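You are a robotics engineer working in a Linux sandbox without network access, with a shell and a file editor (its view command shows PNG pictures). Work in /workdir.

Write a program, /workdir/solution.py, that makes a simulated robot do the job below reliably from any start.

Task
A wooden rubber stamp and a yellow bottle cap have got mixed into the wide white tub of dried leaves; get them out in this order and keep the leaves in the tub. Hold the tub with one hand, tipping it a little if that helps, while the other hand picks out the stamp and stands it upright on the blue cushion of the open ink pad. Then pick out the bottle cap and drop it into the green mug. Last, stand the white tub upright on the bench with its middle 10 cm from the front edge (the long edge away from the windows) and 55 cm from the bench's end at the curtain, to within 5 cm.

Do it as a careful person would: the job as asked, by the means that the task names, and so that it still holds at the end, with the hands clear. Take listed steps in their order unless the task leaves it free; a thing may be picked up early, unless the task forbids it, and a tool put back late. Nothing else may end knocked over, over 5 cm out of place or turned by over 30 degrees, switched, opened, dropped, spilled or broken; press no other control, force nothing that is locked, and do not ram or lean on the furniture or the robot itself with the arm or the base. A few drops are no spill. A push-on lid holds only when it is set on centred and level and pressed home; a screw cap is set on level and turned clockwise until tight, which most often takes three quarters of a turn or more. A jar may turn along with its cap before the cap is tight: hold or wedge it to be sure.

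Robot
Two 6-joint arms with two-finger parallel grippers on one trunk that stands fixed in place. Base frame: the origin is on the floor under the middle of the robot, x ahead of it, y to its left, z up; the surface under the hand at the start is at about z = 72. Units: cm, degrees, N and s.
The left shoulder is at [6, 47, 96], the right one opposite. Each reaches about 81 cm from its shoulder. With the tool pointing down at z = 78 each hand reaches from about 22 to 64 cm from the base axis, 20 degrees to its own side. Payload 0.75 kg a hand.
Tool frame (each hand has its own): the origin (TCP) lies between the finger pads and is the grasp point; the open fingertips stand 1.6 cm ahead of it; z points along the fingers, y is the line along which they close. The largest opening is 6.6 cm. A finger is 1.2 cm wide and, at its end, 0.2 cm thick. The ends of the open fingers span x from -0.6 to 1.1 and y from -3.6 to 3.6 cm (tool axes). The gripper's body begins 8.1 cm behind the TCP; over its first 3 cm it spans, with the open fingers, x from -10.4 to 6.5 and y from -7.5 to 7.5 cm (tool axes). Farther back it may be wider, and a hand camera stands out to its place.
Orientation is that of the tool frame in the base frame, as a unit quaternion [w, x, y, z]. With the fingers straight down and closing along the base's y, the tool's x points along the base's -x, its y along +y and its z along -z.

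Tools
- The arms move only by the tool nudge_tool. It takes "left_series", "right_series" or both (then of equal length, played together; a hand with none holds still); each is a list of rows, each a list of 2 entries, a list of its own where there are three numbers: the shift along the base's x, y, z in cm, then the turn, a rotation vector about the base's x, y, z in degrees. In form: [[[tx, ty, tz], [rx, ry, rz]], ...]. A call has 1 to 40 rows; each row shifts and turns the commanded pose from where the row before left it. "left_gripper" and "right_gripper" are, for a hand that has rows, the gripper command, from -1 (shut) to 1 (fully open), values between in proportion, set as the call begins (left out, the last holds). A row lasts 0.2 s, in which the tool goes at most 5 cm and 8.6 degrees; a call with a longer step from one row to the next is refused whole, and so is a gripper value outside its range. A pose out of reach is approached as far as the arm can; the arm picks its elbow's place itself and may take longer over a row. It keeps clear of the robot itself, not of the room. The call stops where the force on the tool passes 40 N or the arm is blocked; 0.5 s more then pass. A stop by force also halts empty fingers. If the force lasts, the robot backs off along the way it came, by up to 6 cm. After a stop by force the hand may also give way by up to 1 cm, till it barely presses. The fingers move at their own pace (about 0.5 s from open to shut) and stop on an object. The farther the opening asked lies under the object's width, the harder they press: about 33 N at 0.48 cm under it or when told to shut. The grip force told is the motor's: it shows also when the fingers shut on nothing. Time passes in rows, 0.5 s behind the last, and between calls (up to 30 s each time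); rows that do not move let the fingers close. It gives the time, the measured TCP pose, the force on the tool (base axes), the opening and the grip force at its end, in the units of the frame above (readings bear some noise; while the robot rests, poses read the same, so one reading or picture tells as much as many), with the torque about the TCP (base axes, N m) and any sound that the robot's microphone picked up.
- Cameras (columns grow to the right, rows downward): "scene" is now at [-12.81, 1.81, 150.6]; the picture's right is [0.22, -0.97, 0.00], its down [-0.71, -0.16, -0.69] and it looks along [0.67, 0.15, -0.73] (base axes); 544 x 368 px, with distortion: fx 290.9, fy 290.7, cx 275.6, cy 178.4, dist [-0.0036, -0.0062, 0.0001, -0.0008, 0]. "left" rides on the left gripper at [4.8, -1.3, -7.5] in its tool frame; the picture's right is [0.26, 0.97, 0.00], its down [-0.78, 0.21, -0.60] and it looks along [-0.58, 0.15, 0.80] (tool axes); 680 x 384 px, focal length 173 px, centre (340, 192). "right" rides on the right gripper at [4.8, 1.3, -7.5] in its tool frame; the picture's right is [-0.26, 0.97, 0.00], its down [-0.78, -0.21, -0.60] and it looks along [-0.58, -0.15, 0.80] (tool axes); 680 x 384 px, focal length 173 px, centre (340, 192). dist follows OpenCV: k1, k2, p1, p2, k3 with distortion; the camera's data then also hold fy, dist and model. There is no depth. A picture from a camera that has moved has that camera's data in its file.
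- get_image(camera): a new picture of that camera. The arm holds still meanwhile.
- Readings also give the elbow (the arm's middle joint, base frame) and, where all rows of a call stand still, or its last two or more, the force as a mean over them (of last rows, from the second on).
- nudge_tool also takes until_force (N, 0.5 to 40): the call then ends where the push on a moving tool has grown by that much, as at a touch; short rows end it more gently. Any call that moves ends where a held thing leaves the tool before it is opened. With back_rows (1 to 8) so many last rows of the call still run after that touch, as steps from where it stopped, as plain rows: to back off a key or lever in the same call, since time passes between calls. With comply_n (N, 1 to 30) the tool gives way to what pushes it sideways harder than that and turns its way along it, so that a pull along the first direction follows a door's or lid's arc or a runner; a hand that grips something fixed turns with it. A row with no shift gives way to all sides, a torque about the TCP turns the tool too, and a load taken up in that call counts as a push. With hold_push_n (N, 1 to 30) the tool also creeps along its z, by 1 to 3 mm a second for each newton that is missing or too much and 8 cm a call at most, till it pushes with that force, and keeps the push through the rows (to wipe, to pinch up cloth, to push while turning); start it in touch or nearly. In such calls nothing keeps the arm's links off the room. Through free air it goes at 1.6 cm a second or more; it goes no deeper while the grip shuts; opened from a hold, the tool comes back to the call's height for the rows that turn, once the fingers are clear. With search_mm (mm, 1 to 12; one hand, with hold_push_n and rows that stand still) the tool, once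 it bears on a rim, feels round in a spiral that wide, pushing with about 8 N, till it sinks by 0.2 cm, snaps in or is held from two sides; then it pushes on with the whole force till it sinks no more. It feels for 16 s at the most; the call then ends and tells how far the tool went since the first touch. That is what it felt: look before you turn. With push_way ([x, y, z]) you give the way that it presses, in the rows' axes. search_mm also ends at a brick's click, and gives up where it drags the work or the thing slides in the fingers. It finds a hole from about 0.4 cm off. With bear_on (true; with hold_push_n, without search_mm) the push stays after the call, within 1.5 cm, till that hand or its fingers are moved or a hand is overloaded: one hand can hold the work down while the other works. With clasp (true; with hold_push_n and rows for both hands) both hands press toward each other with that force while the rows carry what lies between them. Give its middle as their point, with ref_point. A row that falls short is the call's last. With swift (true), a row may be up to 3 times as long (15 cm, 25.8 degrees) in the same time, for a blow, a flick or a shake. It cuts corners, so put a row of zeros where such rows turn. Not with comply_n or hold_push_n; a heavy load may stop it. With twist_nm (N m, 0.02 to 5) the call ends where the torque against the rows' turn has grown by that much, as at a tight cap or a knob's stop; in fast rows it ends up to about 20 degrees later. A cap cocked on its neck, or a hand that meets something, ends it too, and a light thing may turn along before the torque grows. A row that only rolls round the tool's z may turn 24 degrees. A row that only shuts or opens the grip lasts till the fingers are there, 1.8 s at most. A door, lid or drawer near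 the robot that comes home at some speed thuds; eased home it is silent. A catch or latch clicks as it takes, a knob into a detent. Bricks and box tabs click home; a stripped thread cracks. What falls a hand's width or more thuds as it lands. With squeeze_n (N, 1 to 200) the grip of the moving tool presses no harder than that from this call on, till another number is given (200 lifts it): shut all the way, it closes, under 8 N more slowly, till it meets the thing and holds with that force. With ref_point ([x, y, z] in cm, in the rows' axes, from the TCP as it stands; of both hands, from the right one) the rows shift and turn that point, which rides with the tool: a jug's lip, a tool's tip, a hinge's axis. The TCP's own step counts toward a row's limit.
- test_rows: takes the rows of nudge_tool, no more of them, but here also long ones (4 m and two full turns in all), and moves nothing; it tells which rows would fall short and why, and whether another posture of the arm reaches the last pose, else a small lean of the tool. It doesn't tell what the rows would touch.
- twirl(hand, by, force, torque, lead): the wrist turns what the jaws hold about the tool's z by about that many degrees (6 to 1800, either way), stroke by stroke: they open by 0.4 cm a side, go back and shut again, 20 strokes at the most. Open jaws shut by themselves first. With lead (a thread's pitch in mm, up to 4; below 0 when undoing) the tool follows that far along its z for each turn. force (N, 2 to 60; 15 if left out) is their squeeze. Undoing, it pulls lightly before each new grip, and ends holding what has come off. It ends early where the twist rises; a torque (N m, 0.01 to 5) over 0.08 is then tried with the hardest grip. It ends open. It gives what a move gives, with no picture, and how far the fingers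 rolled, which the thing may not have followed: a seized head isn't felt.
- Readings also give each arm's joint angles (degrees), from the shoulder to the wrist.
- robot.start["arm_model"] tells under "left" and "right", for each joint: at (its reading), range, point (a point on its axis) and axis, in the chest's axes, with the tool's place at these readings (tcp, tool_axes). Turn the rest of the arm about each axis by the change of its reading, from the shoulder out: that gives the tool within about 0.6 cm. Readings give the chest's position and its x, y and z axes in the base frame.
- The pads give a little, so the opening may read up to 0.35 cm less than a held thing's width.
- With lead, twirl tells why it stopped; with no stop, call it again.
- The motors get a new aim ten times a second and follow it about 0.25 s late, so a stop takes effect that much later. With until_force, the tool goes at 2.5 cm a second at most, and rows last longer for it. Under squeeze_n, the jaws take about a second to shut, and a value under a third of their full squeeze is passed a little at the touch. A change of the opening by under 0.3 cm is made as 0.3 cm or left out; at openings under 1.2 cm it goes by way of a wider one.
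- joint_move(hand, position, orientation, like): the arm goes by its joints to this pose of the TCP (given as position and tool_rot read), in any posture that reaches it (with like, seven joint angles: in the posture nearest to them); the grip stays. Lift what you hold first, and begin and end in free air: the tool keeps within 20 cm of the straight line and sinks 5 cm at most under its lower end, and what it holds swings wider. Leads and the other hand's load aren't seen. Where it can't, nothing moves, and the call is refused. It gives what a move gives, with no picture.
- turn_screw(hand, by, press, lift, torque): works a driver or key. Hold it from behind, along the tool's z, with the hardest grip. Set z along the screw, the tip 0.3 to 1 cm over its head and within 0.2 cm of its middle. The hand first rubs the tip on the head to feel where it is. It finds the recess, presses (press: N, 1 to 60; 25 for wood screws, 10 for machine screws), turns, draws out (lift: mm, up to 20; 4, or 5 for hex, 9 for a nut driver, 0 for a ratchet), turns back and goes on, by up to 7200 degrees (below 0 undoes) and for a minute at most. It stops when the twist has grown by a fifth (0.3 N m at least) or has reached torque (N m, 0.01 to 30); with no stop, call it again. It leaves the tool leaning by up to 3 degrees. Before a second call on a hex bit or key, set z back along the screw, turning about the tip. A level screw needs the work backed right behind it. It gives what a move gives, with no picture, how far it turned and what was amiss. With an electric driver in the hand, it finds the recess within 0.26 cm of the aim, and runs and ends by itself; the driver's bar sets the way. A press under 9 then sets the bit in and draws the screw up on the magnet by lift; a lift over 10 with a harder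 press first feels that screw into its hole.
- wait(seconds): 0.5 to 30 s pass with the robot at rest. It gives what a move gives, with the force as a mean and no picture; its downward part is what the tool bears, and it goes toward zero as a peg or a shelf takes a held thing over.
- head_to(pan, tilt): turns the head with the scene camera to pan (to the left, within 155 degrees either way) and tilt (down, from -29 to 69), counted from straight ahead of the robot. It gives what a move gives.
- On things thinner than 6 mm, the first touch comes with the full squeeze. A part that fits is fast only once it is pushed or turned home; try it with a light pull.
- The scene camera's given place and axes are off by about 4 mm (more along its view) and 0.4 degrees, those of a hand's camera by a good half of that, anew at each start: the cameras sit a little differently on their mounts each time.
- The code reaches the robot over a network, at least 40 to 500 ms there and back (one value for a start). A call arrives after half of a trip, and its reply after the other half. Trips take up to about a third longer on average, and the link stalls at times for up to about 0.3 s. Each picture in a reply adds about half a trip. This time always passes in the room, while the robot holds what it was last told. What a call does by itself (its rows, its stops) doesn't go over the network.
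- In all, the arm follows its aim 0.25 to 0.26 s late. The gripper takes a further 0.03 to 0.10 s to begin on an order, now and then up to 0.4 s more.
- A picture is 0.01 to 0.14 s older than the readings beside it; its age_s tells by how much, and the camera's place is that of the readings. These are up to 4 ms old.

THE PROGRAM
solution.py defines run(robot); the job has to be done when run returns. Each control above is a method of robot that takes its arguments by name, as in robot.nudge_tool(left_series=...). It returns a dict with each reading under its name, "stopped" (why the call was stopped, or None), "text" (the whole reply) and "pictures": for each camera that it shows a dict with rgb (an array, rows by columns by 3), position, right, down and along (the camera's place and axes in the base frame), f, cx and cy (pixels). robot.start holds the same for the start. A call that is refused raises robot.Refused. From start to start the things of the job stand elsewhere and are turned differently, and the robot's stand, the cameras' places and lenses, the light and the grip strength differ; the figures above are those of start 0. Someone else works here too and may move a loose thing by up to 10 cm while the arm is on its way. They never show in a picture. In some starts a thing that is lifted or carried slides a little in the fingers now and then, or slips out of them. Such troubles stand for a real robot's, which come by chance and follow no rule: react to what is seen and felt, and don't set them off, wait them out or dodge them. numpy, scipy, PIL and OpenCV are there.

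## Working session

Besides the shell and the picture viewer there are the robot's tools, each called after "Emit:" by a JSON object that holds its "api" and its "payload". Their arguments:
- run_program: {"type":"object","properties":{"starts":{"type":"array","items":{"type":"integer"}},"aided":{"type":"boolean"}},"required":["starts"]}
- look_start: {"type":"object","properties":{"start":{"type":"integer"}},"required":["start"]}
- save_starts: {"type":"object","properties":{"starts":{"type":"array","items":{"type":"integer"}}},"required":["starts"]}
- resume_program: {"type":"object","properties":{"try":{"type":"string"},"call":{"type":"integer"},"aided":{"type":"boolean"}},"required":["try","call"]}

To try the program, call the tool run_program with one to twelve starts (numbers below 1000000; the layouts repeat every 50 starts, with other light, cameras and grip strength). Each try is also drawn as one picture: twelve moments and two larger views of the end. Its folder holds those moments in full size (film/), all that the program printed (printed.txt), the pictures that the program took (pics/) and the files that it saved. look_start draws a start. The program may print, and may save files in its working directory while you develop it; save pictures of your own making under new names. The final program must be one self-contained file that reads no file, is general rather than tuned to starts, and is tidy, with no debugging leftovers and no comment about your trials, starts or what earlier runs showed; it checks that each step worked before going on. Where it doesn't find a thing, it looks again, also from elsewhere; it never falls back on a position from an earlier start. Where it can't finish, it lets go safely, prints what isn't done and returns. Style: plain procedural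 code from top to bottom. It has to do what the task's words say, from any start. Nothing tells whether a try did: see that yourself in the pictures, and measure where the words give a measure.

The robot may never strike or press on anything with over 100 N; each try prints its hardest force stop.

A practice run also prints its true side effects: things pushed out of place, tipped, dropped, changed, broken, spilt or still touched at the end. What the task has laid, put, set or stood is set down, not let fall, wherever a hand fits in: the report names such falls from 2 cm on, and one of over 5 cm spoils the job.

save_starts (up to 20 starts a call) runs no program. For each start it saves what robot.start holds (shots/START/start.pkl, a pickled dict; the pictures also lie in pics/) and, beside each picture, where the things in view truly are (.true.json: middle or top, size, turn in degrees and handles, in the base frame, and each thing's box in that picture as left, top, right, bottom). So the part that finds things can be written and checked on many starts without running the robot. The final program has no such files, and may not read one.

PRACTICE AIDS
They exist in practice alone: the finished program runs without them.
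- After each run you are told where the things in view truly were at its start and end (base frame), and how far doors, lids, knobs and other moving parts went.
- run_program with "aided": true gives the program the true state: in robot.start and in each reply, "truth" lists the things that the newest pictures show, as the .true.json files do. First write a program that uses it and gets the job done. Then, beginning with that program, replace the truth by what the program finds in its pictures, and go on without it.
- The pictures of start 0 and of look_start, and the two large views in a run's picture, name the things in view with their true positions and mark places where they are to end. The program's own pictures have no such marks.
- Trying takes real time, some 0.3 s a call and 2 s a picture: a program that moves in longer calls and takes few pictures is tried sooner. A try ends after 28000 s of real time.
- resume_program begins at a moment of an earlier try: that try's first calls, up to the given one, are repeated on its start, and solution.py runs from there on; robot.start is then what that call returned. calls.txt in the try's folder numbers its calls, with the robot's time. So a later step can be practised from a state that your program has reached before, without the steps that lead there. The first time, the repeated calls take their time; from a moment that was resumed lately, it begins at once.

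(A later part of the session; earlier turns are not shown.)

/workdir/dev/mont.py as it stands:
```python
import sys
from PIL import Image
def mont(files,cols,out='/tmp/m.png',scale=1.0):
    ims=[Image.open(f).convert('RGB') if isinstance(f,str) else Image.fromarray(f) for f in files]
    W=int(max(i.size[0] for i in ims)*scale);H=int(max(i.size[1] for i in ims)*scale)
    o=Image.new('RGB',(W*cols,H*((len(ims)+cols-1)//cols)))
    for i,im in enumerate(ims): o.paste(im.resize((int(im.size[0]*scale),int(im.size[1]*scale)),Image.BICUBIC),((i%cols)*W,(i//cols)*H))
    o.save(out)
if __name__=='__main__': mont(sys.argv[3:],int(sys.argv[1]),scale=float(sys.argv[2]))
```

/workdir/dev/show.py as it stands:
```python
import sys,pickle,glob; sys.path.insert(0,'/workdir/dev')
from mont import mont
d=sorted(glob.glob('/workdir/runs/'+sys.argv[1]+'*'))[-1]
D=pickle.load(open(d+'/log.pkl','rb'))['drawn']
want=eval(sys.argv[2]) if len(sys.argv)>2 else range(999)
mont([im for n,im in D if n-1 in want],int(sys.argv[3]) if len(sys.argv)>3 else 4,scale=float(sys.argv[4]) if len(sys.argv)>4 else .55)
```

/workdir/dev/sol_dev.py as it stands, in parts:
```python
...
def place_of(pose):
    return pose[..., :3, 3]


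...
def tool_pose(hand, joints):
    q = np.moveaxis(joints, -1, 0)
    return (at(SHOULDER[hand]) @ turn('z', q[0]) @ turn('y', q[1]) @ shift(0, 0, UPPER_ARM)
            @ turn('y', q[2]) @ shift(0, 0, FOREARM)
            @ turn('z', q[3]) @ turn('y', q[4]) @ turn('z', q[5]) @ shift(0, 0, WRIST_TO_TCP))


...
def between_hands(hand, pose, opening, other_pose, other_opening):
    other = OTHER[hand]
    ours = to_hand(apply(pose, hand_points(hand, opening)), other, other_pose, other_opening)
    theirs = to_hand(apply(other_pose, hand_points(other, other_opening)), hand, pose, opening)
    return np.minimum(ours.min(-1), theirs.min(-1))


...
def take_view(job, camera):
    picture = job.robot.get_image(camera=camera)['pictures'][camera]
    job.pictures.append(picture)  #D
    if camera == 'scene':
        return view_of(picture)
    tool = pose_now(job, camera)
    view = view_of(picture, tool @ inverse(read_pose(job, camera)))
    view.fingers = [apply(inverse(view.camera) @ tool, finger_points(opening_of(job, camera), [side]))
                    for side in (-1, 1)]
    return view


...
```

```bash
cd /workdir && sed -n '1,/^ 55.7 RESULT/p' runs/028_start23/log.txt | cut -c1-260; python dev/show.py 028_start23 "[0,1,2,3,4,5]" 2 1.0
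```

```text
  7.8 survey tub [49.0 -3.30 77.7] share 0.82
  7.8 survey mug [40.9 -24.8 81.5] share 0.82
  7.8 survey pad [42.7 23.5 73.4] share 0.81
  7.8 end 49.9 16
  9.7    fingers left 2.80 -> 2.80 0.10 None
 16.2    move left 0 left [0.01 -0.09 -0.65] [0.14 0.61 -0.44]
 16.2    see left tub pic 1 [0.68 -1.19 -0.22] share 0.74
 16.2       learn left err [-0.68 1.19 0.22 0.82 0.77] offs [0.31 -1.14 1.49 -0.65 0.06 -2.59]
 16.2 front 28.1 38
 17.5 STOPPED left stopped in row 3 (left hand): the force on the tool passed its limit at 40 N (the readings are from after the stop); the commanded pose is now the measured one [-16.9 21.9 -4.80]
 17.5    see left tub pic 2 [0.17 -0.09 -0.30] share 0.81
 17.5       learn left err [-0.17 0.09 0.30 -0.26 0.82] offs [0.26 -1.62 1.96 -0.69 -0.42 -3.30]
 17.5    stamp up [50.6 -3.78 78.6] -88.0 share 0.84 score 737.4 | fallen [53.6 -5.35 74.8] 98.9 0.83 691.5
 17.5 RESULT stamp [24.0 15.2 5.20] 18.2 0.00
 17.5 plan stamp True 6.67 [18.1 43.5 22.4 0.00 0.30 0.07 -0.75 -141.7 -30.2 0.64 0.00 0.00]
 17.5 plan moved stamp 0.68 [-19.4 37.8 15.7 0.00 0.30 0.20 2.62 -160.9 -37.6 0.83 -7.80 7.72]
 17.5 carry hand=right grip=[-117.8 1.40 0.98] end=[41.7 3.77] yaw=0.11 bow=1.37 price=0.01
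 24.9 STOPPED left stopped in row 4 (left hand): the force on the tool passed its limit at 40 N (the readings are from after the stop); the commanded pose is now the measured one [-22.9 27.7 -4.00]
 26.0    fingers right 2.80 -> 2.80 0.20 None
 26.0 survey tub [48.9 -3.33 77.6] share 0.73
 26.0 survey mug [40.9 -24.7 81.5] share 1.00
 26.0 survey pad [42.7 23.5 73.4] share 1.00
 26.0    glance tub [-6.94 -9.00 9.45] 1.16
 30.7    move right 0 left [-0.06 0.01 -0.91] [-0.47 0.84 -0.08]
 31.6    move right 1 left [-0.02 0.07 0.08] [0.04 0.02 -0.26]
 31.6    see right tub pic 4 [-1.34 1.08 -1.08] share 0.72
 31.6       learn right err [1.34 -1.08 1.08 2.30 -2.80] offs [-1.48 -1.30 0.85 3.16 0.05 3.15]
 31.6    bend right [-3.91 -4.73 8.50 -1.34 0.49 -2.00] 0.05
 35.2    move right 0 left [-0.67 -2.63 0.52] [-1.18 1.17 -1.32]
 36.0    move right 1 left [-0.66 -2.61 0.53] [-1.07 1.14 -1.31]
 36.0    see right tub pic 5 [0.39 -0.05 0.08] share 0.49
 36.0       learn right err [-0.39 0.05 -0.08 0.14 -0.01] offs [-1.27 -1.42 1.22 3.17 -0.08 3.45]
 37.2    move right 0 left [-1.42 -3.21 3.84] [-1.22 1.31 -1.42]
 37.9    move right 1 left [-1.41 -3.20 3.85] [-1.22 1.31 -1.42]
 38.9    move right 2 left [-1.41 -3.18 3.85] [-1.11 1.29 -1.41]
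 38.9    pinch [-117.8 1.40 0.98] off [-0.35 -2.55 -4.50]
 40.0    fingers right 2.35 -> 2.31 0.10 None
 41.0    fingers right 1.80 -> 1.78 0.00 None
 42.2    fingers right 1.25 -> 1.19 0.20 None
 43.3    fingers right 0 -> 0.07 0.00 None
 44.3    fingers right 0 -> 0.07 0.00 None
 45.5    fingers right 2.80 -> 2.76 0.00 None
 46.2    move right 0 left [0.54 1.04 -5.90] [-0.11 0.03 0.00]
 55.7    move left 0 left [0.02 0.00 0.15] [0.26 -0.31 -0.54]
 55.7    see left tub pic 6 [-0.12 0.37 -0.13] share 0.92
 55.7       learn left err [0.12 -0.37 0.13 -0.10 0.32] offs [0.18 -1.41 1.44 -0.66 -0.44 -3.55]
 55.7    stamp up [50.6 -3.58 78.6] -89.3 share 0.95 score 807.9 | fallen [50.0 -2.97 79.4] 10.0 0.93 733.2
 55.7 RESULT stamp [23.8 15.2 5.20] 16.8 0.00
```

View /tmp/m.png

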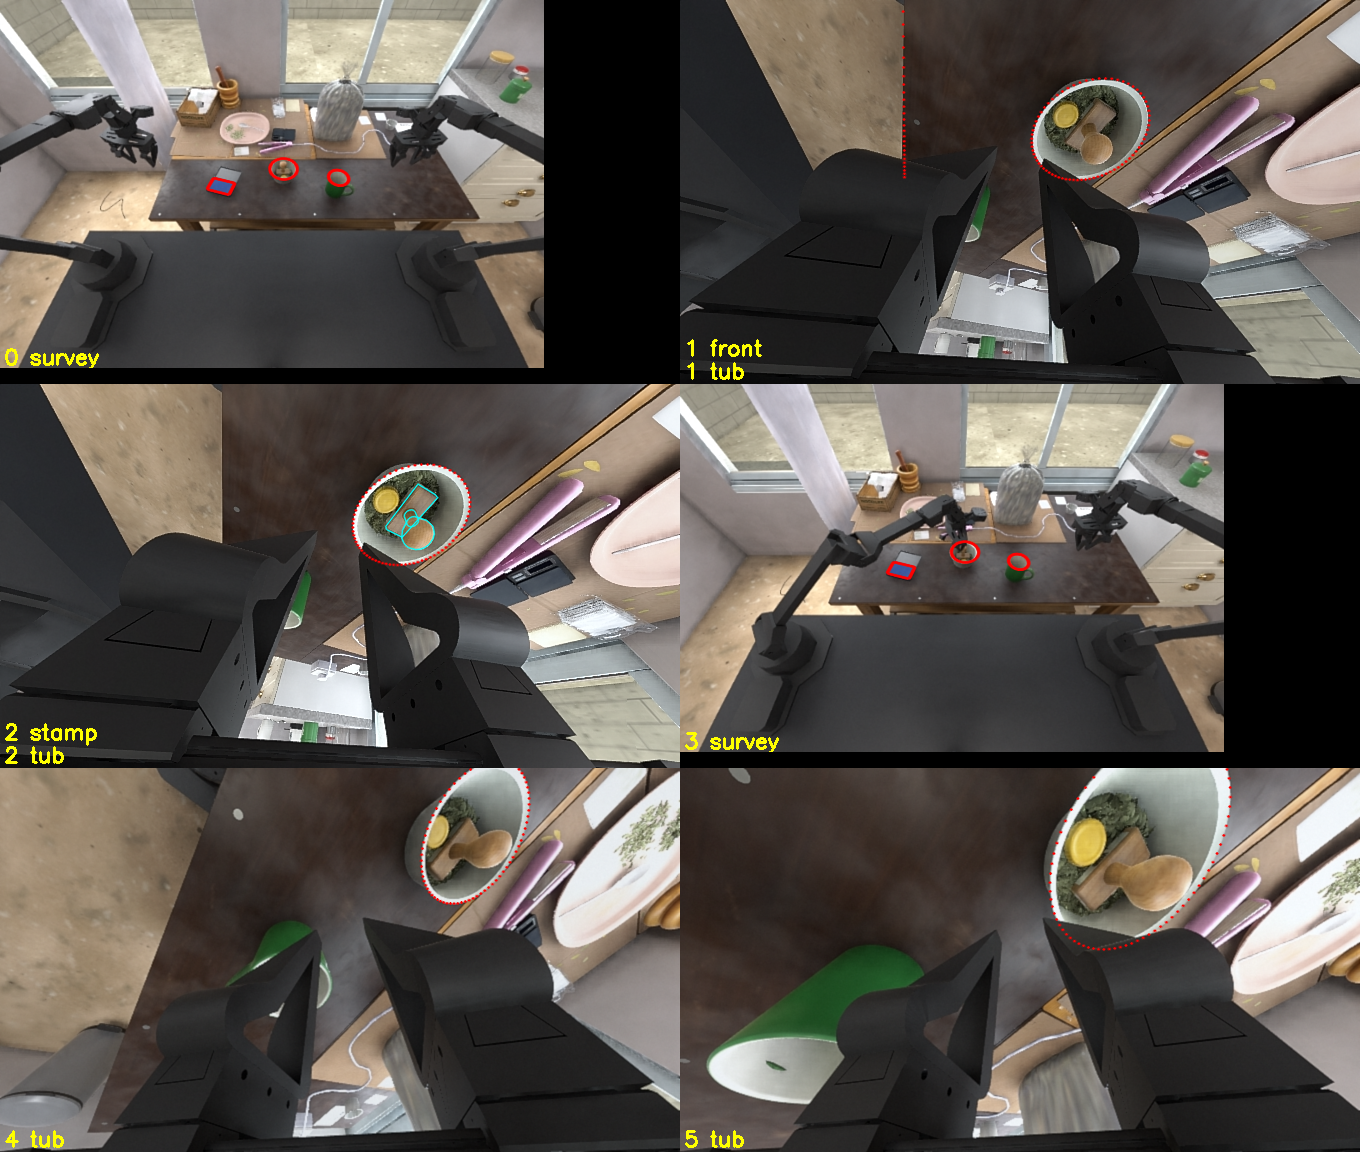

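View /workdir/runs/028_start23/film.png

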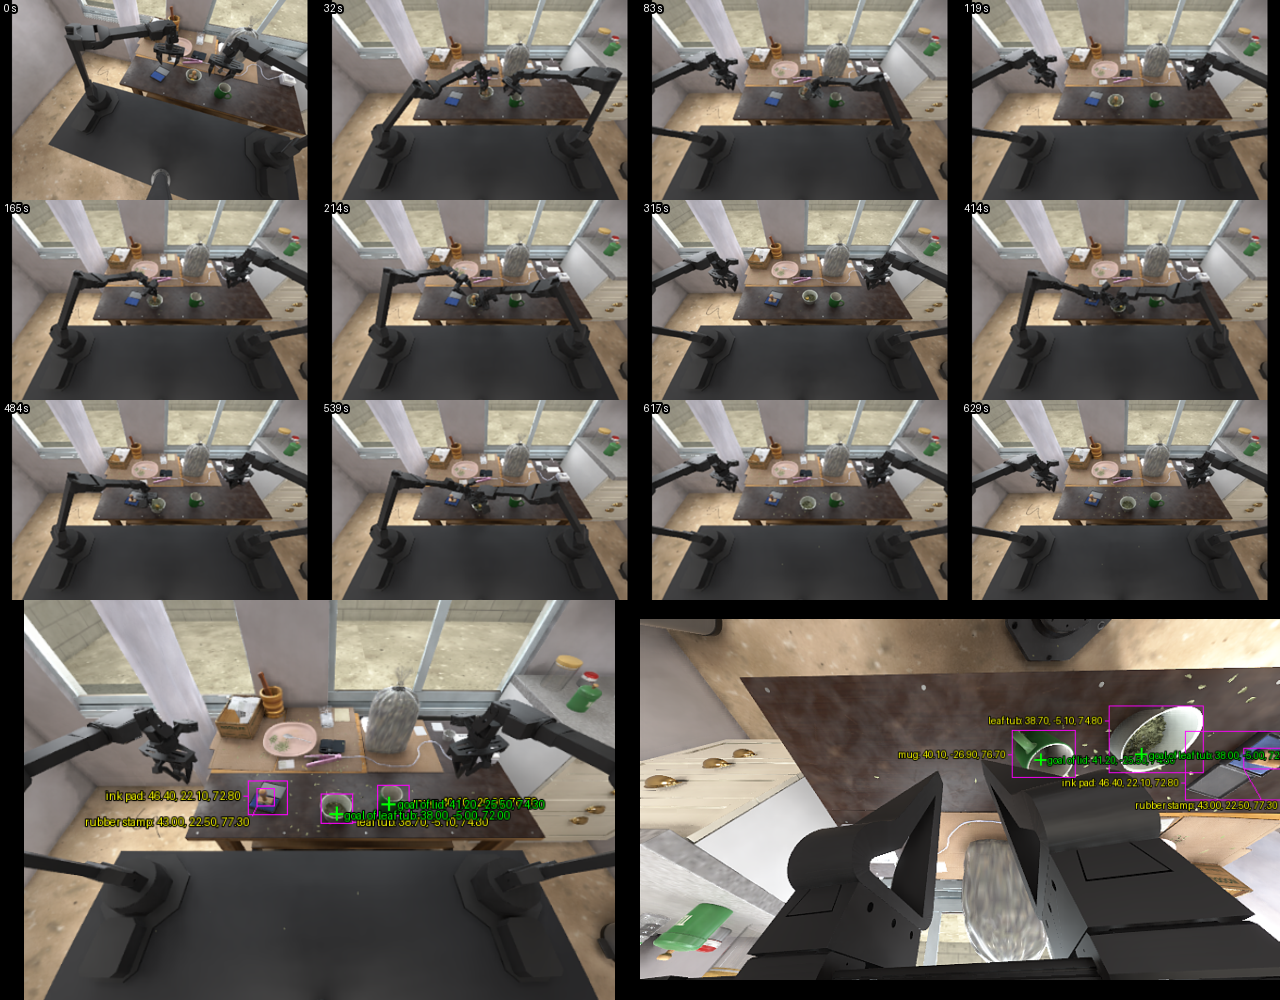

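```bash
cd /workdir && grep -E "pic [0-9]+|SABO|pinch" runs/028_start23/log.txt | awk '$1>300 && $1<560' | cut -c1-90; python - <<'EOF'
import pickle,cv2,numpy as np
d=pickle.load(open('/workdir/runs/028_start23/log.pkl','rb'))
ims=[]
for i,p in enumerate(d['pictures']):
    im=np.asarray(p['rgb'])
    if im.shape[1]==544:
        c=cv2.resize(im[150:235,170:400],None,fx=2,fy=2,interpolation=cv2.INTER_CUBIC); cv2.putText(c,str(i),(3,20),0,0.7,(255,255,0),2); ims.append(c)
while len(ims)%3: ims.append(ims[0]*0)
cv2.imwrite('/tmp/m.png',np.vstack([np.hstack(ims[i:i+3]) for i in range(0,len(ims),3)])[...,::-1])
EOF
```

```text
320.7    see right tub pic 45 [-0.03 -0.31 0.09] share 0.87
331.0    see right tub pic 47 [-0.56 -0.16 -0.12] share 0.96
332.7    see right tub pic 48 [-0.07 0.12 0.00] share 0.80
335.4    pinch [-23.0 -0.42 0.27] off [-0.02 0.01 0.10]
363.9    see right tub pic 52 [0.02 0.53 0.25] share 0.94
379.9    see left tub pic 54 [-0.42 -0.58 0.53] share 0.91
382.5    see left tub pic 55 [-0.00 -0.11 0.15] share 0.61
386.1    pinch [-195.7 -53.7 0.37] off [-0.12 0.04 -0.02]
404.3    see right tub pic 57 [0.50 -1.37 0.07] share 0.54
406.8    see right tub pic 58 [-0.20 0.07 0.07] share 0.57
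416.8 SABOTAGE right [34.5 0.15 80.5]
444.2    see right tub pic 63 [0.23 0.40 0.00] share 0.93
461.9    see left tub pic 65 [-0.19 -0.16 -0.34] share 0.97
463.7    see left tub pic 66 [0.04 0.11 0.07] share 0.80
467.4    pinch [-35.9 0.18 0.65] off [0.00 -0.08 0.11]
503.0    see right tub pic 70 [0.42 -0.10 0.00] share 0.96
516.5    see left tub pic 72 [0.24 -0.30 0.34] share 0.85
518.1    see left tub pic 73 [0.09 0.04 0.03] share 0.63
521.8    pinch [-105.1 -44.5 0.24] off [-0.19 0.08 -0.00]
538.8    see right tub pic 75 [0.61 -1.90 0.20] share 0.55
544.7    see right tub pic 76 [0.13 -0.08 0.04] share 0.60
557.4    see right mug pic 79 [-2.03 -0.71 -0.59] share 0.64
```

View /tmp/m.png

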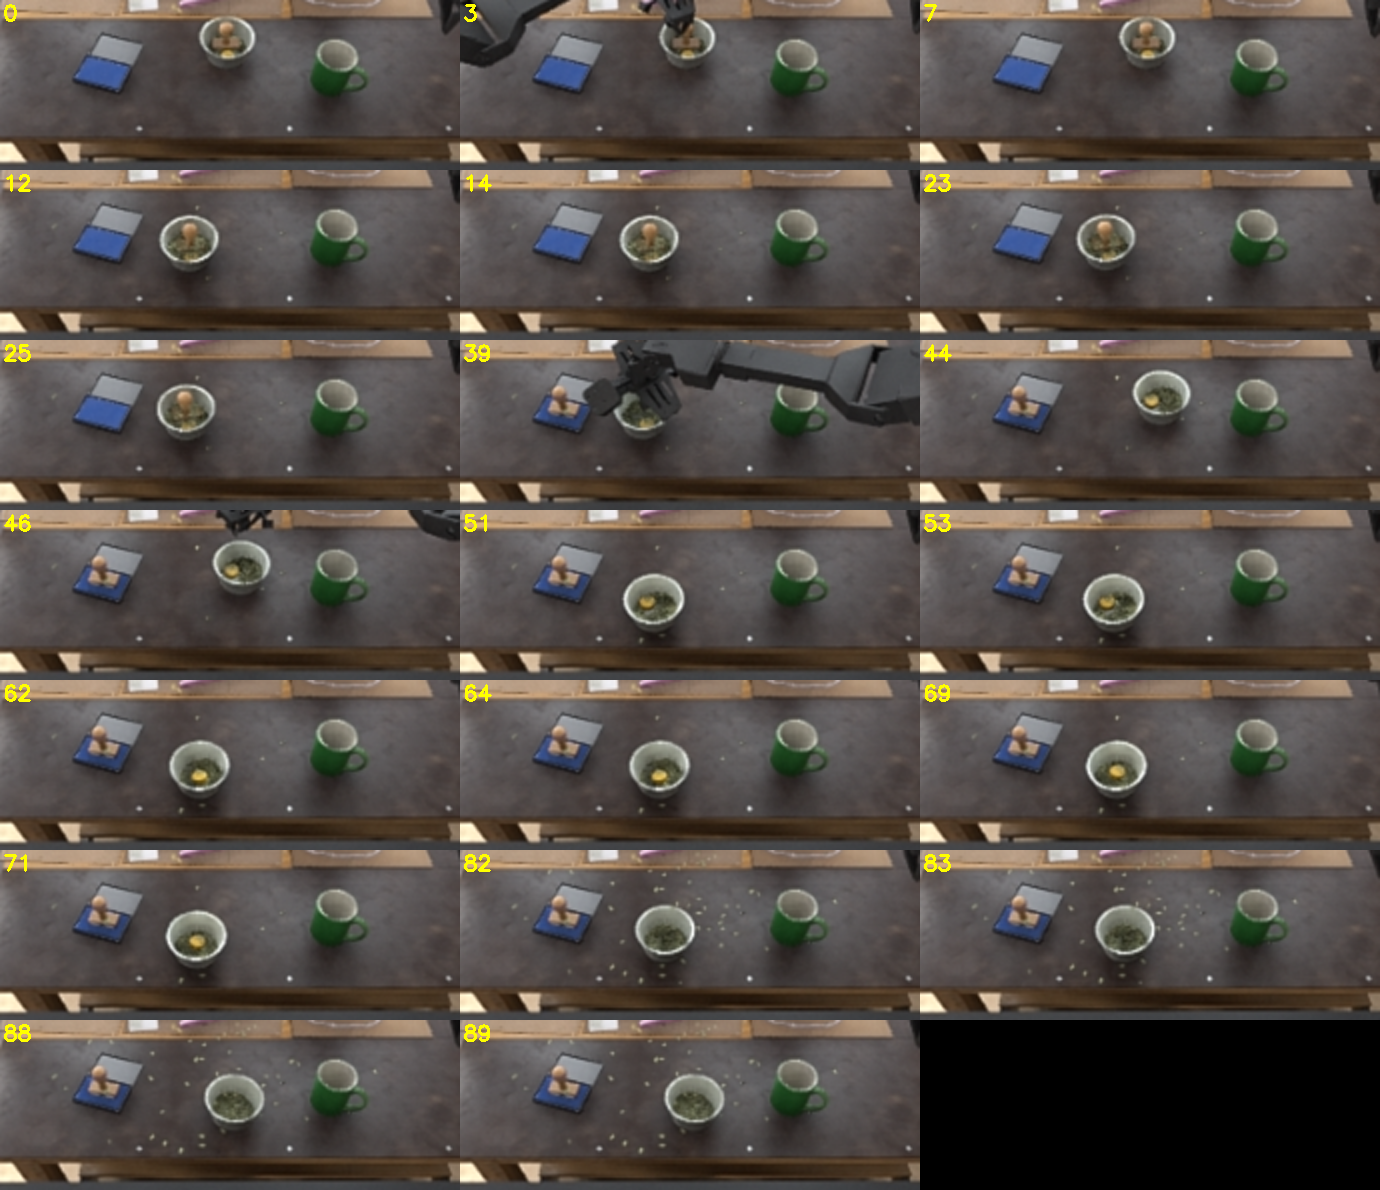

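```bash
cd /workdir && awk '$1>515 && $1<582' runs/028_start23/log.txt | cut -c1-150; python dev/show.py 028_start23 "[73,74,75,76,77,78,79,80]" 2 1.0
```

```text
516.5    move left 0 left [-0.09 -0.02 -0.57] [0.23 0.26 -0.06]
516.5    see left tub pic 72 [0.24 -0.30 0.34] share 0.85
516.5       learn left err [-0.24 0.30 -0.34 1.24 -0.78] offs [0.32 -0.81 0.26 -0.04 0.38 -4.44]
518.1    see left tub pic 73 [0.09 0.04 0.03] share 0.63
518.1       learn left err [-0.09 -0.04 -0.03 0.12 -0.13] offs [0.27 -0.79 0.29 0.01 0.38 -4.55]
519.9    move left 0 left [-0.16 0.14 -0.63] [0.40 0.33 -0.05]
520.8    move left 1 left [-0.23 0.11 -0.59] [0.67 0.32 0.04]
521.8    move left 2 left [0.14 -0.09 0.11] [-0.42 -0.14 -0.00]
521.8    pinch [-105.1 -44.5 0.24] off [-0.19 0.08 -0.00]
522.9    fingers left 2.35 -> 2.34 0.10 None
523.9    fingers left 1.80 -> 1.75 0.00 None
525.0    fingers left 1.25 -> 1.26 0.00 None
527.1    fingers left 0 -> 0.59 3.80 None
528.1    fingers left 0 -> 0.53 32.9 None
529.3    fingers right 4.05 -> 3.99 0.10 None
538.8    see right tub pic 75 [0.61 -1.90 0.20] share 0.55
538.8       learn right err [-0.61 1.90 -0.20 3.83 -0.50] offs [-2.37 -1.74 2.53 7.02 -0.28 -1.34]
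538.8    refit cap [-0.15 -0.19 0.01] share 0.74
538.8 replan cap 1.25 [57.1 10.7 0.57 -0.19 111.6 3.19 0.70 0.00 0.00 0.00]
538.8    bend right [7.15 -7.61 4.28 -1.25 0.51 0.34] 0.05
543.7    move right 0 left [-0.03 -0.12 -1.10] [-0.50 0.49 0.07]
544.7    move right 1 left [-0.04 -0.02 -0.16] [-0.26 -0.01 0.17]
544.7    see right tub pic 76 [0.13 -0.08 0.04] share 0.60
544.7       learn right err [-0.13 0.08 -0.04 2.30 -1.02] offs [-2.49 -1.71 2.47 8.00 -0.10 -0.18]
544.7    refit cap [0.19 0.02 -0.03] share 0.45
547.0    move right 0 left [0.02 0.25 0.66] [0.72 -0.56 -0.23]
547.9    move right 1 left [0.05 0.32 0.44] [0.58 -0.48 -0.00]
548.9    move right 2 left [0.04 0.26 0.40] [0.48 0.04 0.52]
548.9    gap 1.19 off [0.24 -0.20 -0.36]
551.0    fingers right 0 -> 3.08 16.2 None
553.2    move right 0 left [-0.29 -0.07 -1.12] [-0.90 0.98 -0.03]
557.4    move right 0 left [-0.07 -0.19 0.09] [-0.34 0.48 -0.25]
557.4    see right mug pic 79 [-2.03 -0.71 -0.59] share 0.64
557.4       learn right err [2.03 0.71 0.59 -5.39 3.67] offs [-2.34 -1.92 1.88 7.33 -0.09 2.83]
560.1    move right 0 left [-0.16 -0.14 0.06] [-0.23 -0.02 -0.53]
560.1    see right mug pic 80 [0.35 -0.28 -0.12] share 0.66
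560.1       learn right err [-0.35 0.28 0.12 -4.52 2.86] offs [-2.17 -1.97 1.86 6.99 -0.07 4.55]
561.5    fingers right 4.65 -> 4.65 0.10 None
563.3    move right 0 left [-0.05 0.12 0.15] [0.31 -0.15 0.38]
564.4    fingers left 2.80 -> 2.80 0.10 None
566.0    move left 0 left [-0.20 0.27 -1.23] [0.85 0.99 -0.10]
571.5    move left 0 left [-0.14 0.07 -0.07] [0.24 0.53 -0.14]
573.2    see right mug pic 81 [0.03 0.29 0.01] share 0.85
573.2       learn right err [-0.03 -0.29 -0.01 1.75 -8.47] offs [-2.27 -2.07 1.93 7.28 -0.43 4.33]
573.2 RESULT cap in mug 0.41
```

View /tmp/m.png

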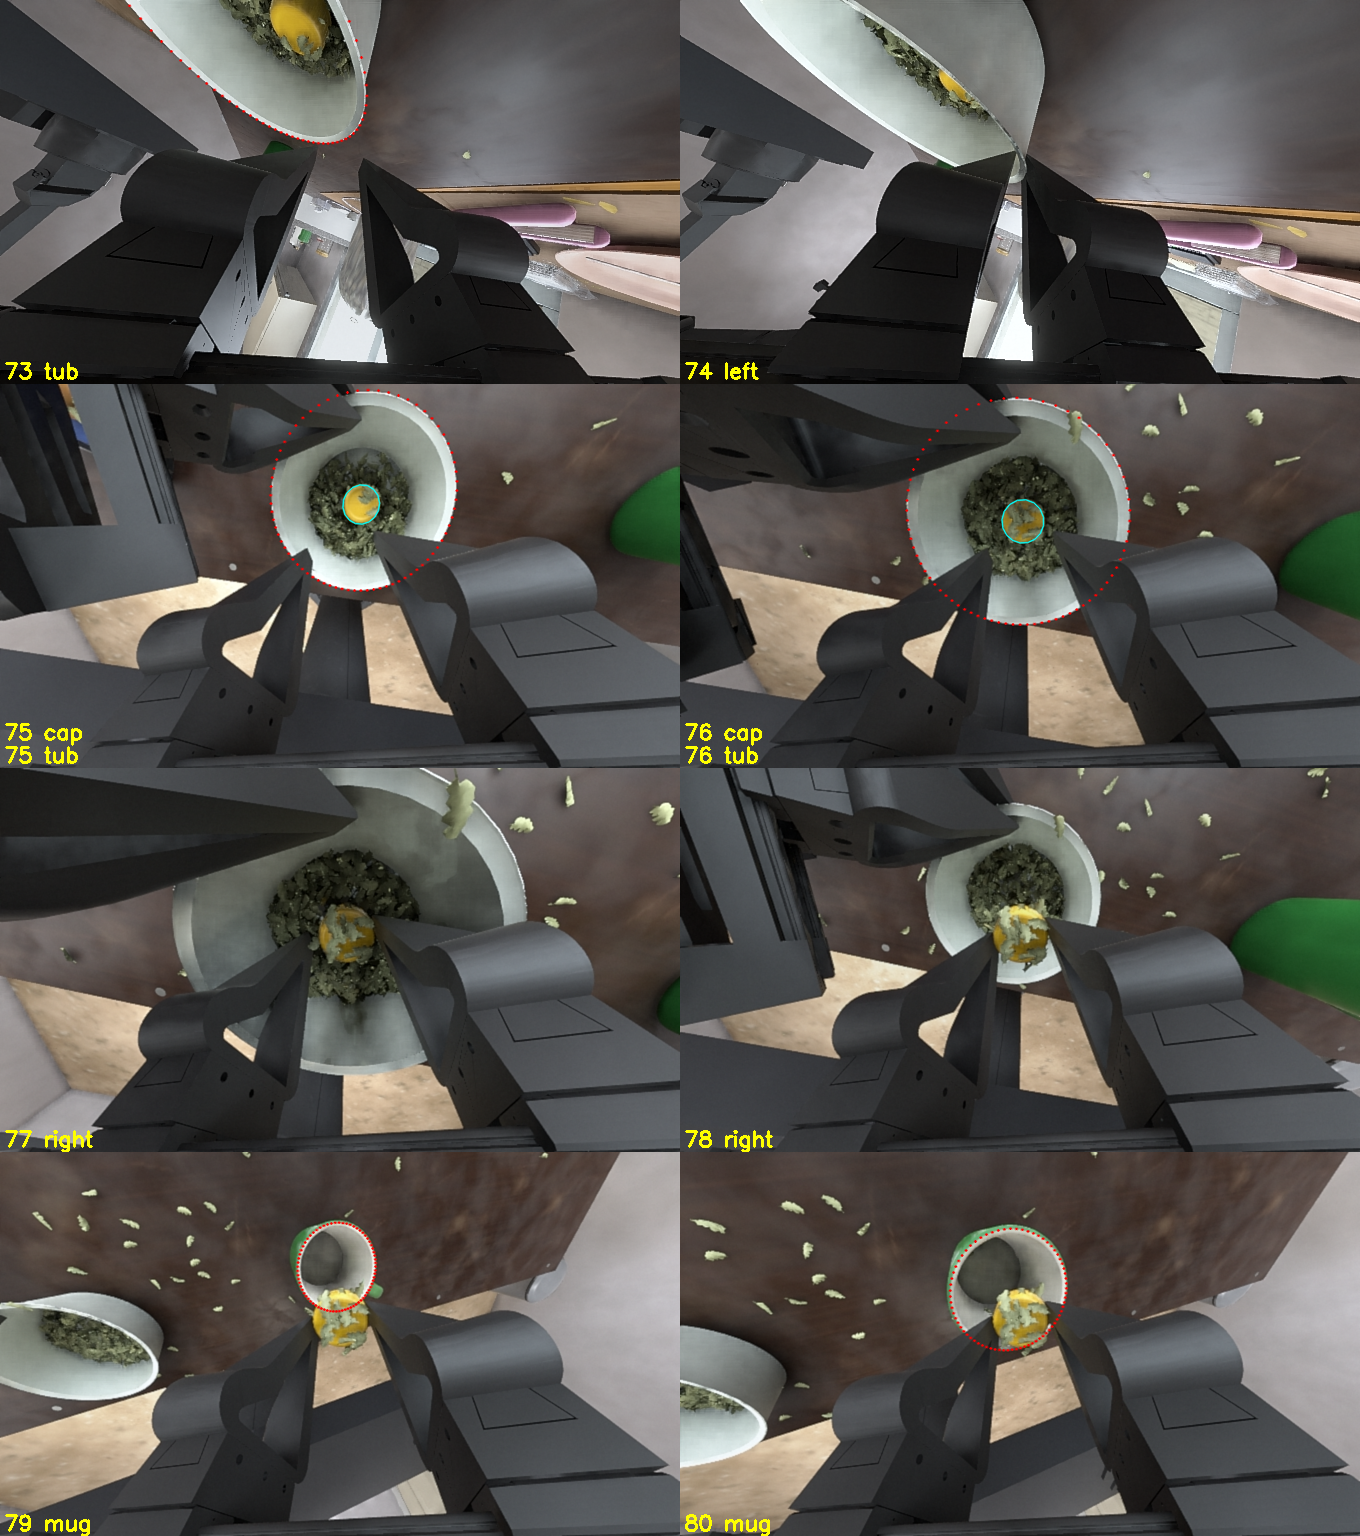

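```bash
cd /workdir && awk '$2>520 && $2<548' runs/028_start23/calls.txt; ls runs/028_start23
```

```text
306 520.8 s nudge_tool
307 521.8 s nudge_tool
308 522.9 s nudge_tool
309 523.9 s nudge_tool
310 525.0 s nudge_tool
311 527.1 s nudge_tool
312 528.1 s nudge_tool
313 528.1 s get_image
314 529.3 s nudge_tool
315 537.9 s nudge_tool
316 538.8 s nudge_tool
317 538.9 s get_image
318 542.7 s nudge_tool
319 543.7 s nudge_tool
320 544.7 s nudge_tool
321 544.7 s get_image
322 547.0 s nudge_tool
323 547.9 s nudge_tool
calls.txt
film
film.png
log.pkl
log.txt
pics
printed.txt
solution.py
```

```bash
cd /workdir && python - <<'EOF'
import pickle,sys,numpy as np
sys.path.insert(0,'dev')
from sol_dev import *
d=pickle.load(open('runs/028_start23/log.pkl','rb'))
M=d['moves']
np.set_printoptions(precision=2,suppress=True,linewidth=160)
for i,m in enumerate(M[-26:-12]):
    print(len(M)-26+i,m[0],m[6],'cmd',m[1],'pos',place_of(tool_pose(m[0],m[2])))
EOF
```

```text
160 right 2 cmd [  64.34  102.29    2.08  -20.26   75.33 -153.55] pos [37.96  1.38 74.66]
161 right 8 cmd [  65.19   94.58    2.08  -20.19   80.63 -154.02] pos [36.82  0.24 81.44]
162 right 12 cmd [  52.72   88.7     2.08  -23.45  109.65 -151.96] pos [ 40.8  -22.09  91.63]
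163 right 2 cmd [  52.59   91.05    2.08  -22.75  109.84 -152.2 ] pos [ 40.58 -22.51  90.88]
164 right 9 cmd [  51.06   96.62    2.08  -22.51  103.92 -152.71] pos [ 40.74 -24.79  84.68]
165 right 6 cmd [  52.28   88.35    2.08  -23.22  109.62 -152.44] pos [ 40.99 -22.88  91.54]
166 left 5 cmd [-37.04  54.04  78.45 -73.62  35.98  94.35] pos [44.11  3.84 83.24]
167 left 20 cmd [-12.33  -1.   112.53  -2.16  68.2   12.28] pos [ 33.47  39.61 101.16]
168 left 2 cmd [-11.95   2.48 113.75  -2.48  66.39  11.87] pos [33.13 39.86 99.69]
169 right 5 cmd [  51.79   73.22   37.86  -17.39   77.48 -134.66] pos [ 37.77 -24.89  87.99]
170 right 36 cmd [32.32 29.97 91.48  3.59 57.4  -4.68] pos [ 34.23 -40.98 100.45]
171 right 18 cmd [ 67.36  93.58   2.08 -20.78  66.73 109.29] pos [31.65 -4.71 86.93]
172 right 2 cmd [ 67.43  92.29   2.08 -20.58  65.44 109.29] pos [31.59 -4.4  87.03]
173 right 2 cmd [ 67.39  91.66   2.08 -20.76  64.97 108.99] pos [31.61 -4.28 87.79]
```

```bash
cd /workdir && python - <<'EOF'
import pickle,sys,numpy as np
sys.path.insert(0,'dev')
from sol_dev import *
d=pickle.load(open('runs/028_start23/log.pkl','rb'))
M=d['moves']
np.set_printoptions(precision=2,suppress=True,linewidth=160)
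for i in range(149,160):
    m=M[i]; print(i,m[0],m[6],'read',m[2],'aim',m[3],'pos',place_of(tool_pose(m[0],m[2])))
L=tool_pose('left',M[152][2])
for i in (154,155,156,157,159):
    print(i,between_hands('right',tool_pose('right',M[i][2]),4.05,L,0.5))
EOF
```

```text
149 left 2 read [-35.71  44.42  93.58 -74.85  33.93  97.54] aim [-35.62  43.69  93.65 -74.42  34.05  97.01] pos [40.65  8.84 81.29]
150 left 4 read [-38.88  52.52  80.33 -70.36  33.54  89.88] aim [-38.92  52.09  80.24 -69.87  33.26  89.43] pos [43.03  3.79 80.17]
151 left 5 read [-39.62  56.63  80.96 -77.29  31.34  97.78] aim [-39.61  56.01  80.87 -77.09  31.44  97.43] pos [42.36  3.74 76.54]
152 left 2 read [-39.79  56.47  81.02 -76.79  31.08  97.15] aim [-39.61  56.01  80.87 -77.09  31.44  97.43] pos [42.29  3.71 76.58]
153 left 2 read [-39.51  56.11  80.64 -77.65  31.62  97.98] aim [-39.61  56.01  80.87 -77.09  31.44  97.43] pos [42.67  3.5  77.28]
154 right 42 read [  63.16   57.37   56.1   -14.07   56.54 -139.81] aim [  63.71   55.72   58.65  -16.49   52.72 -137.28] pos [35.32  1.98 81.34]
155 right 9 read [  60.62   60.96   56.72  -13.1    53.27 -147.07] aim [  60.77   59.67   56.91  -13.44   53.69 -146.37] pos [36.95  0.58 77.56]
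156 right 2 read [  60.66   60.97   56.61  -13.23   53.34 -146.61] aim [  60.77   59.67   56.91  -13.44   53.69 -146.37] pos [36.97  0.62 77.61]
157 right 2 read [  60.83   59.88   56.81  -13.58   53.78 -146.41] aim [  60.77   59.67   56.91  -13.44   53.69 -146.37] pos [36.97  0.73 78.58]
158 right 7 read [  60.45   65.13   54.33  -14.84   49.76 -147.13] aim [  60.28   65.96   53.93  -14.59   50.19 -147.72] pos [37.93  1.41 74.94]
159 right 2 read [  60.45   65.6    53.81  -14.78   49.95 -147.42] aim [  60.28   65.96   53.93  -14.59   50.19 -147.72] pos [37.96  1.47 74.72]
154 0.4882825
155 0.53146243
156 0.47260728
157 0.2694493
159 0.4463375
```

```bash
cd /workdir && cat > dev/probe_burst.py <<'EOF'
import numpy as np, cv2
VARIANT = 'wait'
def run(robot):
    ims = []
    def look(label):
        r = robot.get_image(camera='left')
        im = np.asarray(r['pictures']['left']['rgb']).copy()
        cv2.putText(im, label, (4, 370), 0, 0.8, (255, 255, 0), 2); ims.append(im)
        print(label, r['time_s'], r['left_position'], r['left_width'], r['left_grip_force'], r['left_force'], r['right_position'], r['right_force'])
    look('start')
    for k in range(3):
        robot.wait(seconds=4); look('wait%d' % k)
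    robot.nudge_tool(right_series=[[[0.2, -0.17, -0.45], [0, 0, 0]]] * 8); look('down')
    robot.wait(seconds=3); look('wait')
    cv2.imwrite('sheet.png', np.vstack([np.hstack(ims[i:i + 2]) for i in range(0, 6, 2)])[..., ::-1])
EOF
cp dev/probe_burst.py solution.py
```

```text
(no output)
```

Emit:
{"api": "resume_program", "payload": {"try": "028_start23", "call": 317}}

```text
start 23: the program crashed; ended at 539 s after 1 calls; force stops 2, the hardest at 40 N; side effects: leaf tub is still touched; picture: runs/029_start23/film.png
truly, at the start (base frame, cm): leaf tub middle [49.6, -3.9, 74.8], turned -90.0 degrees; rubber stamp middle [50.6, -3.7, 76.3], turned -89.0 degrees; pad top [42.9, 23.1, 73.4], turned -106.0 degrees; mug middle [40.1, -26.9, 76.7], turned -127.0 degrees; packing bench top [63.5, -16.0, 72.0], turned -90.0 degrees; ink pad middle [46.4, 22.1, 72.8], turned -106.0 degrees; unsealed tea bag middle [64.9, 16.3, 72.5], its own corners [[67.1, 20.3, 72.6], [61.7, 19.6, 72.6], [62.7, 12.6, 72.5], [68.1, 13.4, 72.5]], 100% lying open; crimping iron jaw middle [65.1, 0.7, 73.5], turned to 16.0 degrees (shut 16.0, open 0.0)
truly, at the end (base frame, cm): leaf tub middle [38.1, 0.9, 75.2], turned 79.0 degrees; rubber stamp middle [43.0, 22.5, 77.3], turned -100.0 degrees; pad top [42.9, 23.1, 73.4], turned -106.0 degrees; lid middle [38.4, 0.7, 73.7], turned -153.0 degrees; mug middle [40.1, -26.9, 76.7], turned -127.0 degrees; packing bench top [63.5, -16.0, 72.0], turned -90.0 degrees; ink pad middle [46.4, 22.1, 72.8], turned -106.0 degrees; dried leaf middle [62.4, 7.6, 72.4], turned 45.0 degrees; dried leaf middle [63.6, 8.8, 72.4], turned 8.0 degrees; crimping iron jaw middle [65.1, 0.7, 73.5], turned to 16.0 degrees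 (shut 16.0, open 0.0); unsealed tea bag middle [64.9, 16.3, 72.5], its own corners [[67.1, 20.3, 72.6], [61.7, 19.6, 72.6], [62.7, 12.6, 72.5], [68.1, 13.4, 72.5]], 100% lying open; mini crimping iron middle [68.2, -1.2, 73.5], turned 93.0 degrees; pocket scale middle [76.4, -1.7, 73.2], turned -96.0 degrees; scale lid middle [75.8, -7.7, 73.9], turned to 180.0 degrees (shut 0.0, open 180.0); plastic plate middle [81.5, 16.0, 73.4], turned -90.0 degrees; plastic spoon middle [81.9, 12.5, 73.0], turned 71.0 degrees
truly, parts that move: crimping iron jaw turns from 16 (shut) to 0 (open) degrees: 16 at the start, 16 to 16 on the way, 16 at the end; scale lid turns from 0 (shut) to 180 (open) degrees: 180 at the start, 180 to 180 on the way, 180 at the end
Traceback (most recent call last):
  File "solution.py", line 10, in run
    look('start')
    ~~~~^^^^^^^^^
  File "solution.py", line 9, in look
    print(label, r['time_s'], r['left_position'], r['left_width'], r['left_grip_force'], r['left_force'], r['right_position'], r['right_force'])
                 ~^^^^^^^^^^
KeyError: 'time_s'
```

```bash
cd /workdir && cat > dev/probe_burst.py <<'EOF'
import numpy as np, cv2
def run(robot):
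    ims = []
    def look(label, r):
        g = robot.get_image(camera='right')
        im = np.asarray(g['pictures']['right']['rgb']).copy()
        cv2.putText(im, label, (4, 370), 0, 0.8, (255, 255, 0), 2); ims.append(im)
        T = g.get('truth') or []
        if isinstance(T, dict): T = T.get('things', T)
        print(label, r['time_s'], r['left_position'], r['left_width'], r['left_grip_force'], r['left_force'], r['right_position'], [(t['centre'], t.get('tilt')) for t in T if t['name'] == 'leaf tub'])
    for k in range(4):
        look('wait%d' % k, robot.wait(seconds=3))
    look('down', robot.nudge_tool(right_series=[[[0.2, -0.17, -0.45], [0, 0, 0]]] * 8))
    look('wait', robot.wait(seconds=3))
    cv2.imwrite('sheet.png', np.vstack([np.hstack(ims[i:i + 2]) for i in range(0, 6, 2)])[..., ::-1])
EOF
cp dev/probe_burst.py solution.py
```

```text
(no output)
```

Emit:
{"api": "resume_program", "payload": {"try": "028_start23", "call": 317, "aided": true}}

```text
start 23: the program ran to its end; ended at 559 s after 12 calls; force stops 0; side effects: leaf tub is still touched; picture: runs/030_start23/film.png
truly, at the start (base frame, cm): leaf tub middle [49.6, -3.9, 74.8], turned -90.0 degrees; rubber stamp middle [50.6, -3.7, 76.3], turned -89.0 degrees; pad top [42.9, 23.1, 73.4], turned -106.0 degrees; mug middle [40.1, -26.9, 76.7], turned -127.0 degrees; packing bench top [63.5, -16.0, 72.0], turned -90.0 degrees; ink pad middle [46.4, 22.1, 72.8], turned -106.0 degrees; unsealed tea bag middle [64.9, 16.3, 72.5], its own corners [[67.1, 20.3, 72.6], [61.7, 19.6, 72.6], [62.7, 12.6, 72.5], [68.1, 13.4, 72.5]], 100% lying open; crimping iron jaw middle [65.1, 0.7, 73.5], turned to 16.0 degrees (shut 16.0, open 0.0)
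truly, at the end (base frame, cm): leaf tub middle [38.3, 0.8, 75.4], turned 78.0 degrees; rubber stamp middle [43.0, 22.5, 77.3], turned -100.0 degrees; pad top [42.9, 23.1, 73.4], turned -106.0 degrees; lid middle [38.8, 0.8, 73.8], turned -156.0 degrees; mug middle [40.1, -26.9, 76.7], turned -127.0 degrees; packing bench top [63.5, -16.0, 72.0], turned -90.0 degrees; ink pad middle [46.4, 22.1, 72.8], turned -106.0 degrees; dried leaf middle [62.4, 7.6, 72.4], turned 45.0 degrees; dried leaf middle [63.6, 8.8, 72.4], turned 8.0 degrees; crimping iron jaw middle [65.1, 0.7, 73.5], turned to 16.0 degrees (shut 16.0, open 0.0); mini crimping iron middle [68.2, -1.2, 73.5], turned 93.0 degrees; unsealed tea bag middle [64.9, 16.3, 72.5], its own corners [[67.1, 20.3, 72.6], [61.7, 19.6, 72.6], [62.7, 12.6, 72.5], [68.1, 13.4, 72.5]], 100% lying open; pocket scale middle [76.4, -1.7, 73.2], turned -96.0 degrees; scale lid middle [75.8, -7.7, 73.9], turned to 180.0 degrees (shut 0.0, open 180.0); plastic plate middle [81.5, 16.0, 73.4], turned -90.0 degrees; plastic spoon middle [81.9, 12.5, 73.0], turned 71.0 degrees
truly, parts that move: crimping iron jaw turns from 16 (shut) to 0 (open) degrees: 16 at the start, 16 to 16 on the way, 16 at the end; scale lid turns from 0 (shut) to 180 (open) degrees: 180 at the start, 180 to 180 on the way, 180 at the end
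wait0 542.5 [43.1, 3.19, 78.23] 0.53 33.5 [4.1, -3.8, -5.0] [35.29, 2.12, 81.36] [([38.2, 0.9, 75.2], 5)]
wait1 546.1 [43.11, 3.19, 78.3] 0.49 32.8 [4.0, -3.2, -4.8] [35.33, 2.17, 81.34] [([38.2, 0.9, 75.2], 5)]
wait2 549.8 [43.14, 3.16, 78.36] 0.53 33.1 [3.3, -2.9, -5.1] [35.33, 2.21, 81.33] [([38.2, 0.9, 75.3], 6)]
wait3 553.5 [43.15, 3.17, 78.43] 0.53 33.0 [3.5, -2.5, -4.0] [35.3, 2.24, 81.34] [([38.3, 0.9, 75.3], 6)]
down 555.7 [43.16, 3.17, 78.46] 0.53 32.8 [2.5, -2.4, -4.8] [36.79, 1.06, 78.26] [([38.3, 0.8, 75.4], 6)]
wait 559.4 [43.19, 3.14, 78.52] 0.53 32.7 [3.5, -2.6, -5.5] [36.84, 0.96, 78.07] [([38.3, 0.8, 75.4], 6)]
```

View /workdir/runs/030_start23/sheet.png

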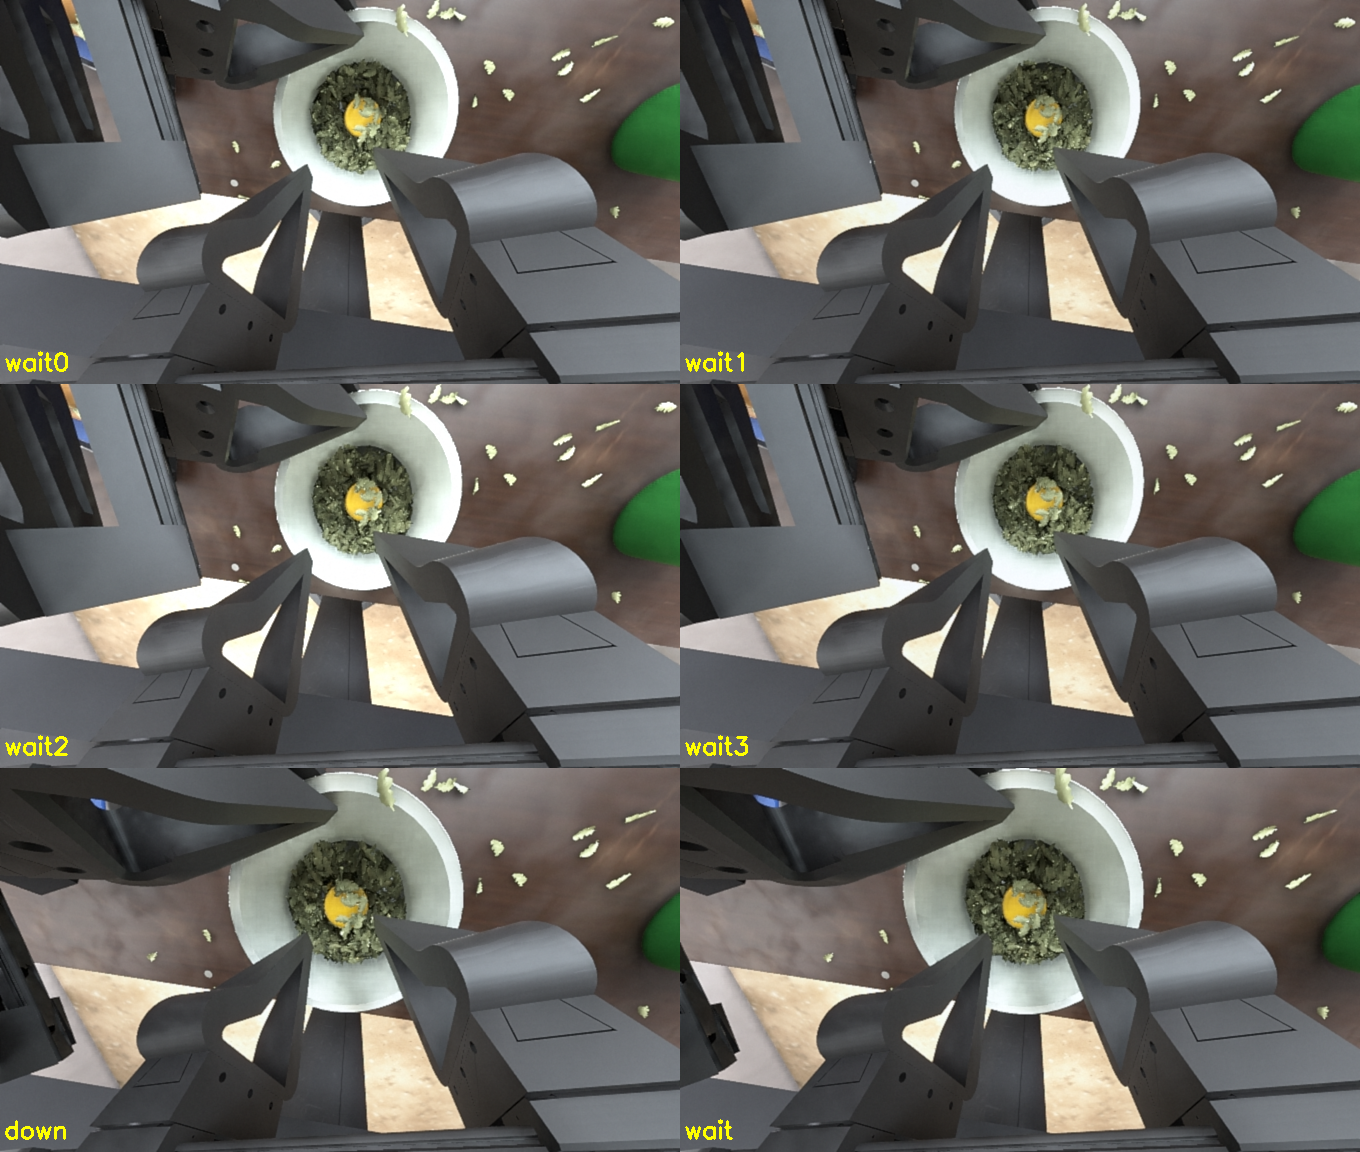

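```bash
cd /workdir && cat > dev/probe_burst.py <<'EOF'
import numpy as np, cv2
SQUEEZES = (6, 6, 12, 20, 200, 200)
def run(robot):
    ims = []
    def grab():
        g = robot.get_image(camera='right')
        T = g.get('truth') or []
        if isinstance(T, dict): T = T.get('things', T)
        return np.asarray(g['pictures']['right']['rgb']).copy(), [(t['centre'], t.get('tilt')) for t in T if t['name'] == 'leaf tub']
    for sq in SQUEEZES:
        robot.nudge_tool(left_series=[[[0, 0, 0], [0, 0, 0]]] * 2, left_gripper=-1, squeeze_n=sq)
        a, _ = grab()
        r = robot.wait(seconds=10)
        im, T = grab()
        d = np.abs(cv2.GaussianBlur(a, (0, 0), 1).astype(float) - cv2.GaussianBlur(im, (0, 0), 1))[70:170, 315:405].mean()
        print(sq, r['time_s'], r['left_position'], r['left_width'], r['left_grip_force'], r['left_force'], T, 'stir %.1f' % d)
        cv2.putText(im, str(sq), (4, 370), 0, 0.8, (255, 255, 0), 2); ims.append(im[:260, 160:])
    cv2.imwrite('sheet.png', np.vstack([np.hstack(ims[i:i + 2]) for i in range(0, 6, 2)])[..., ::-1])
EOF
cp dev/probe_burst.py solution.py
```

```text
(no output)
```

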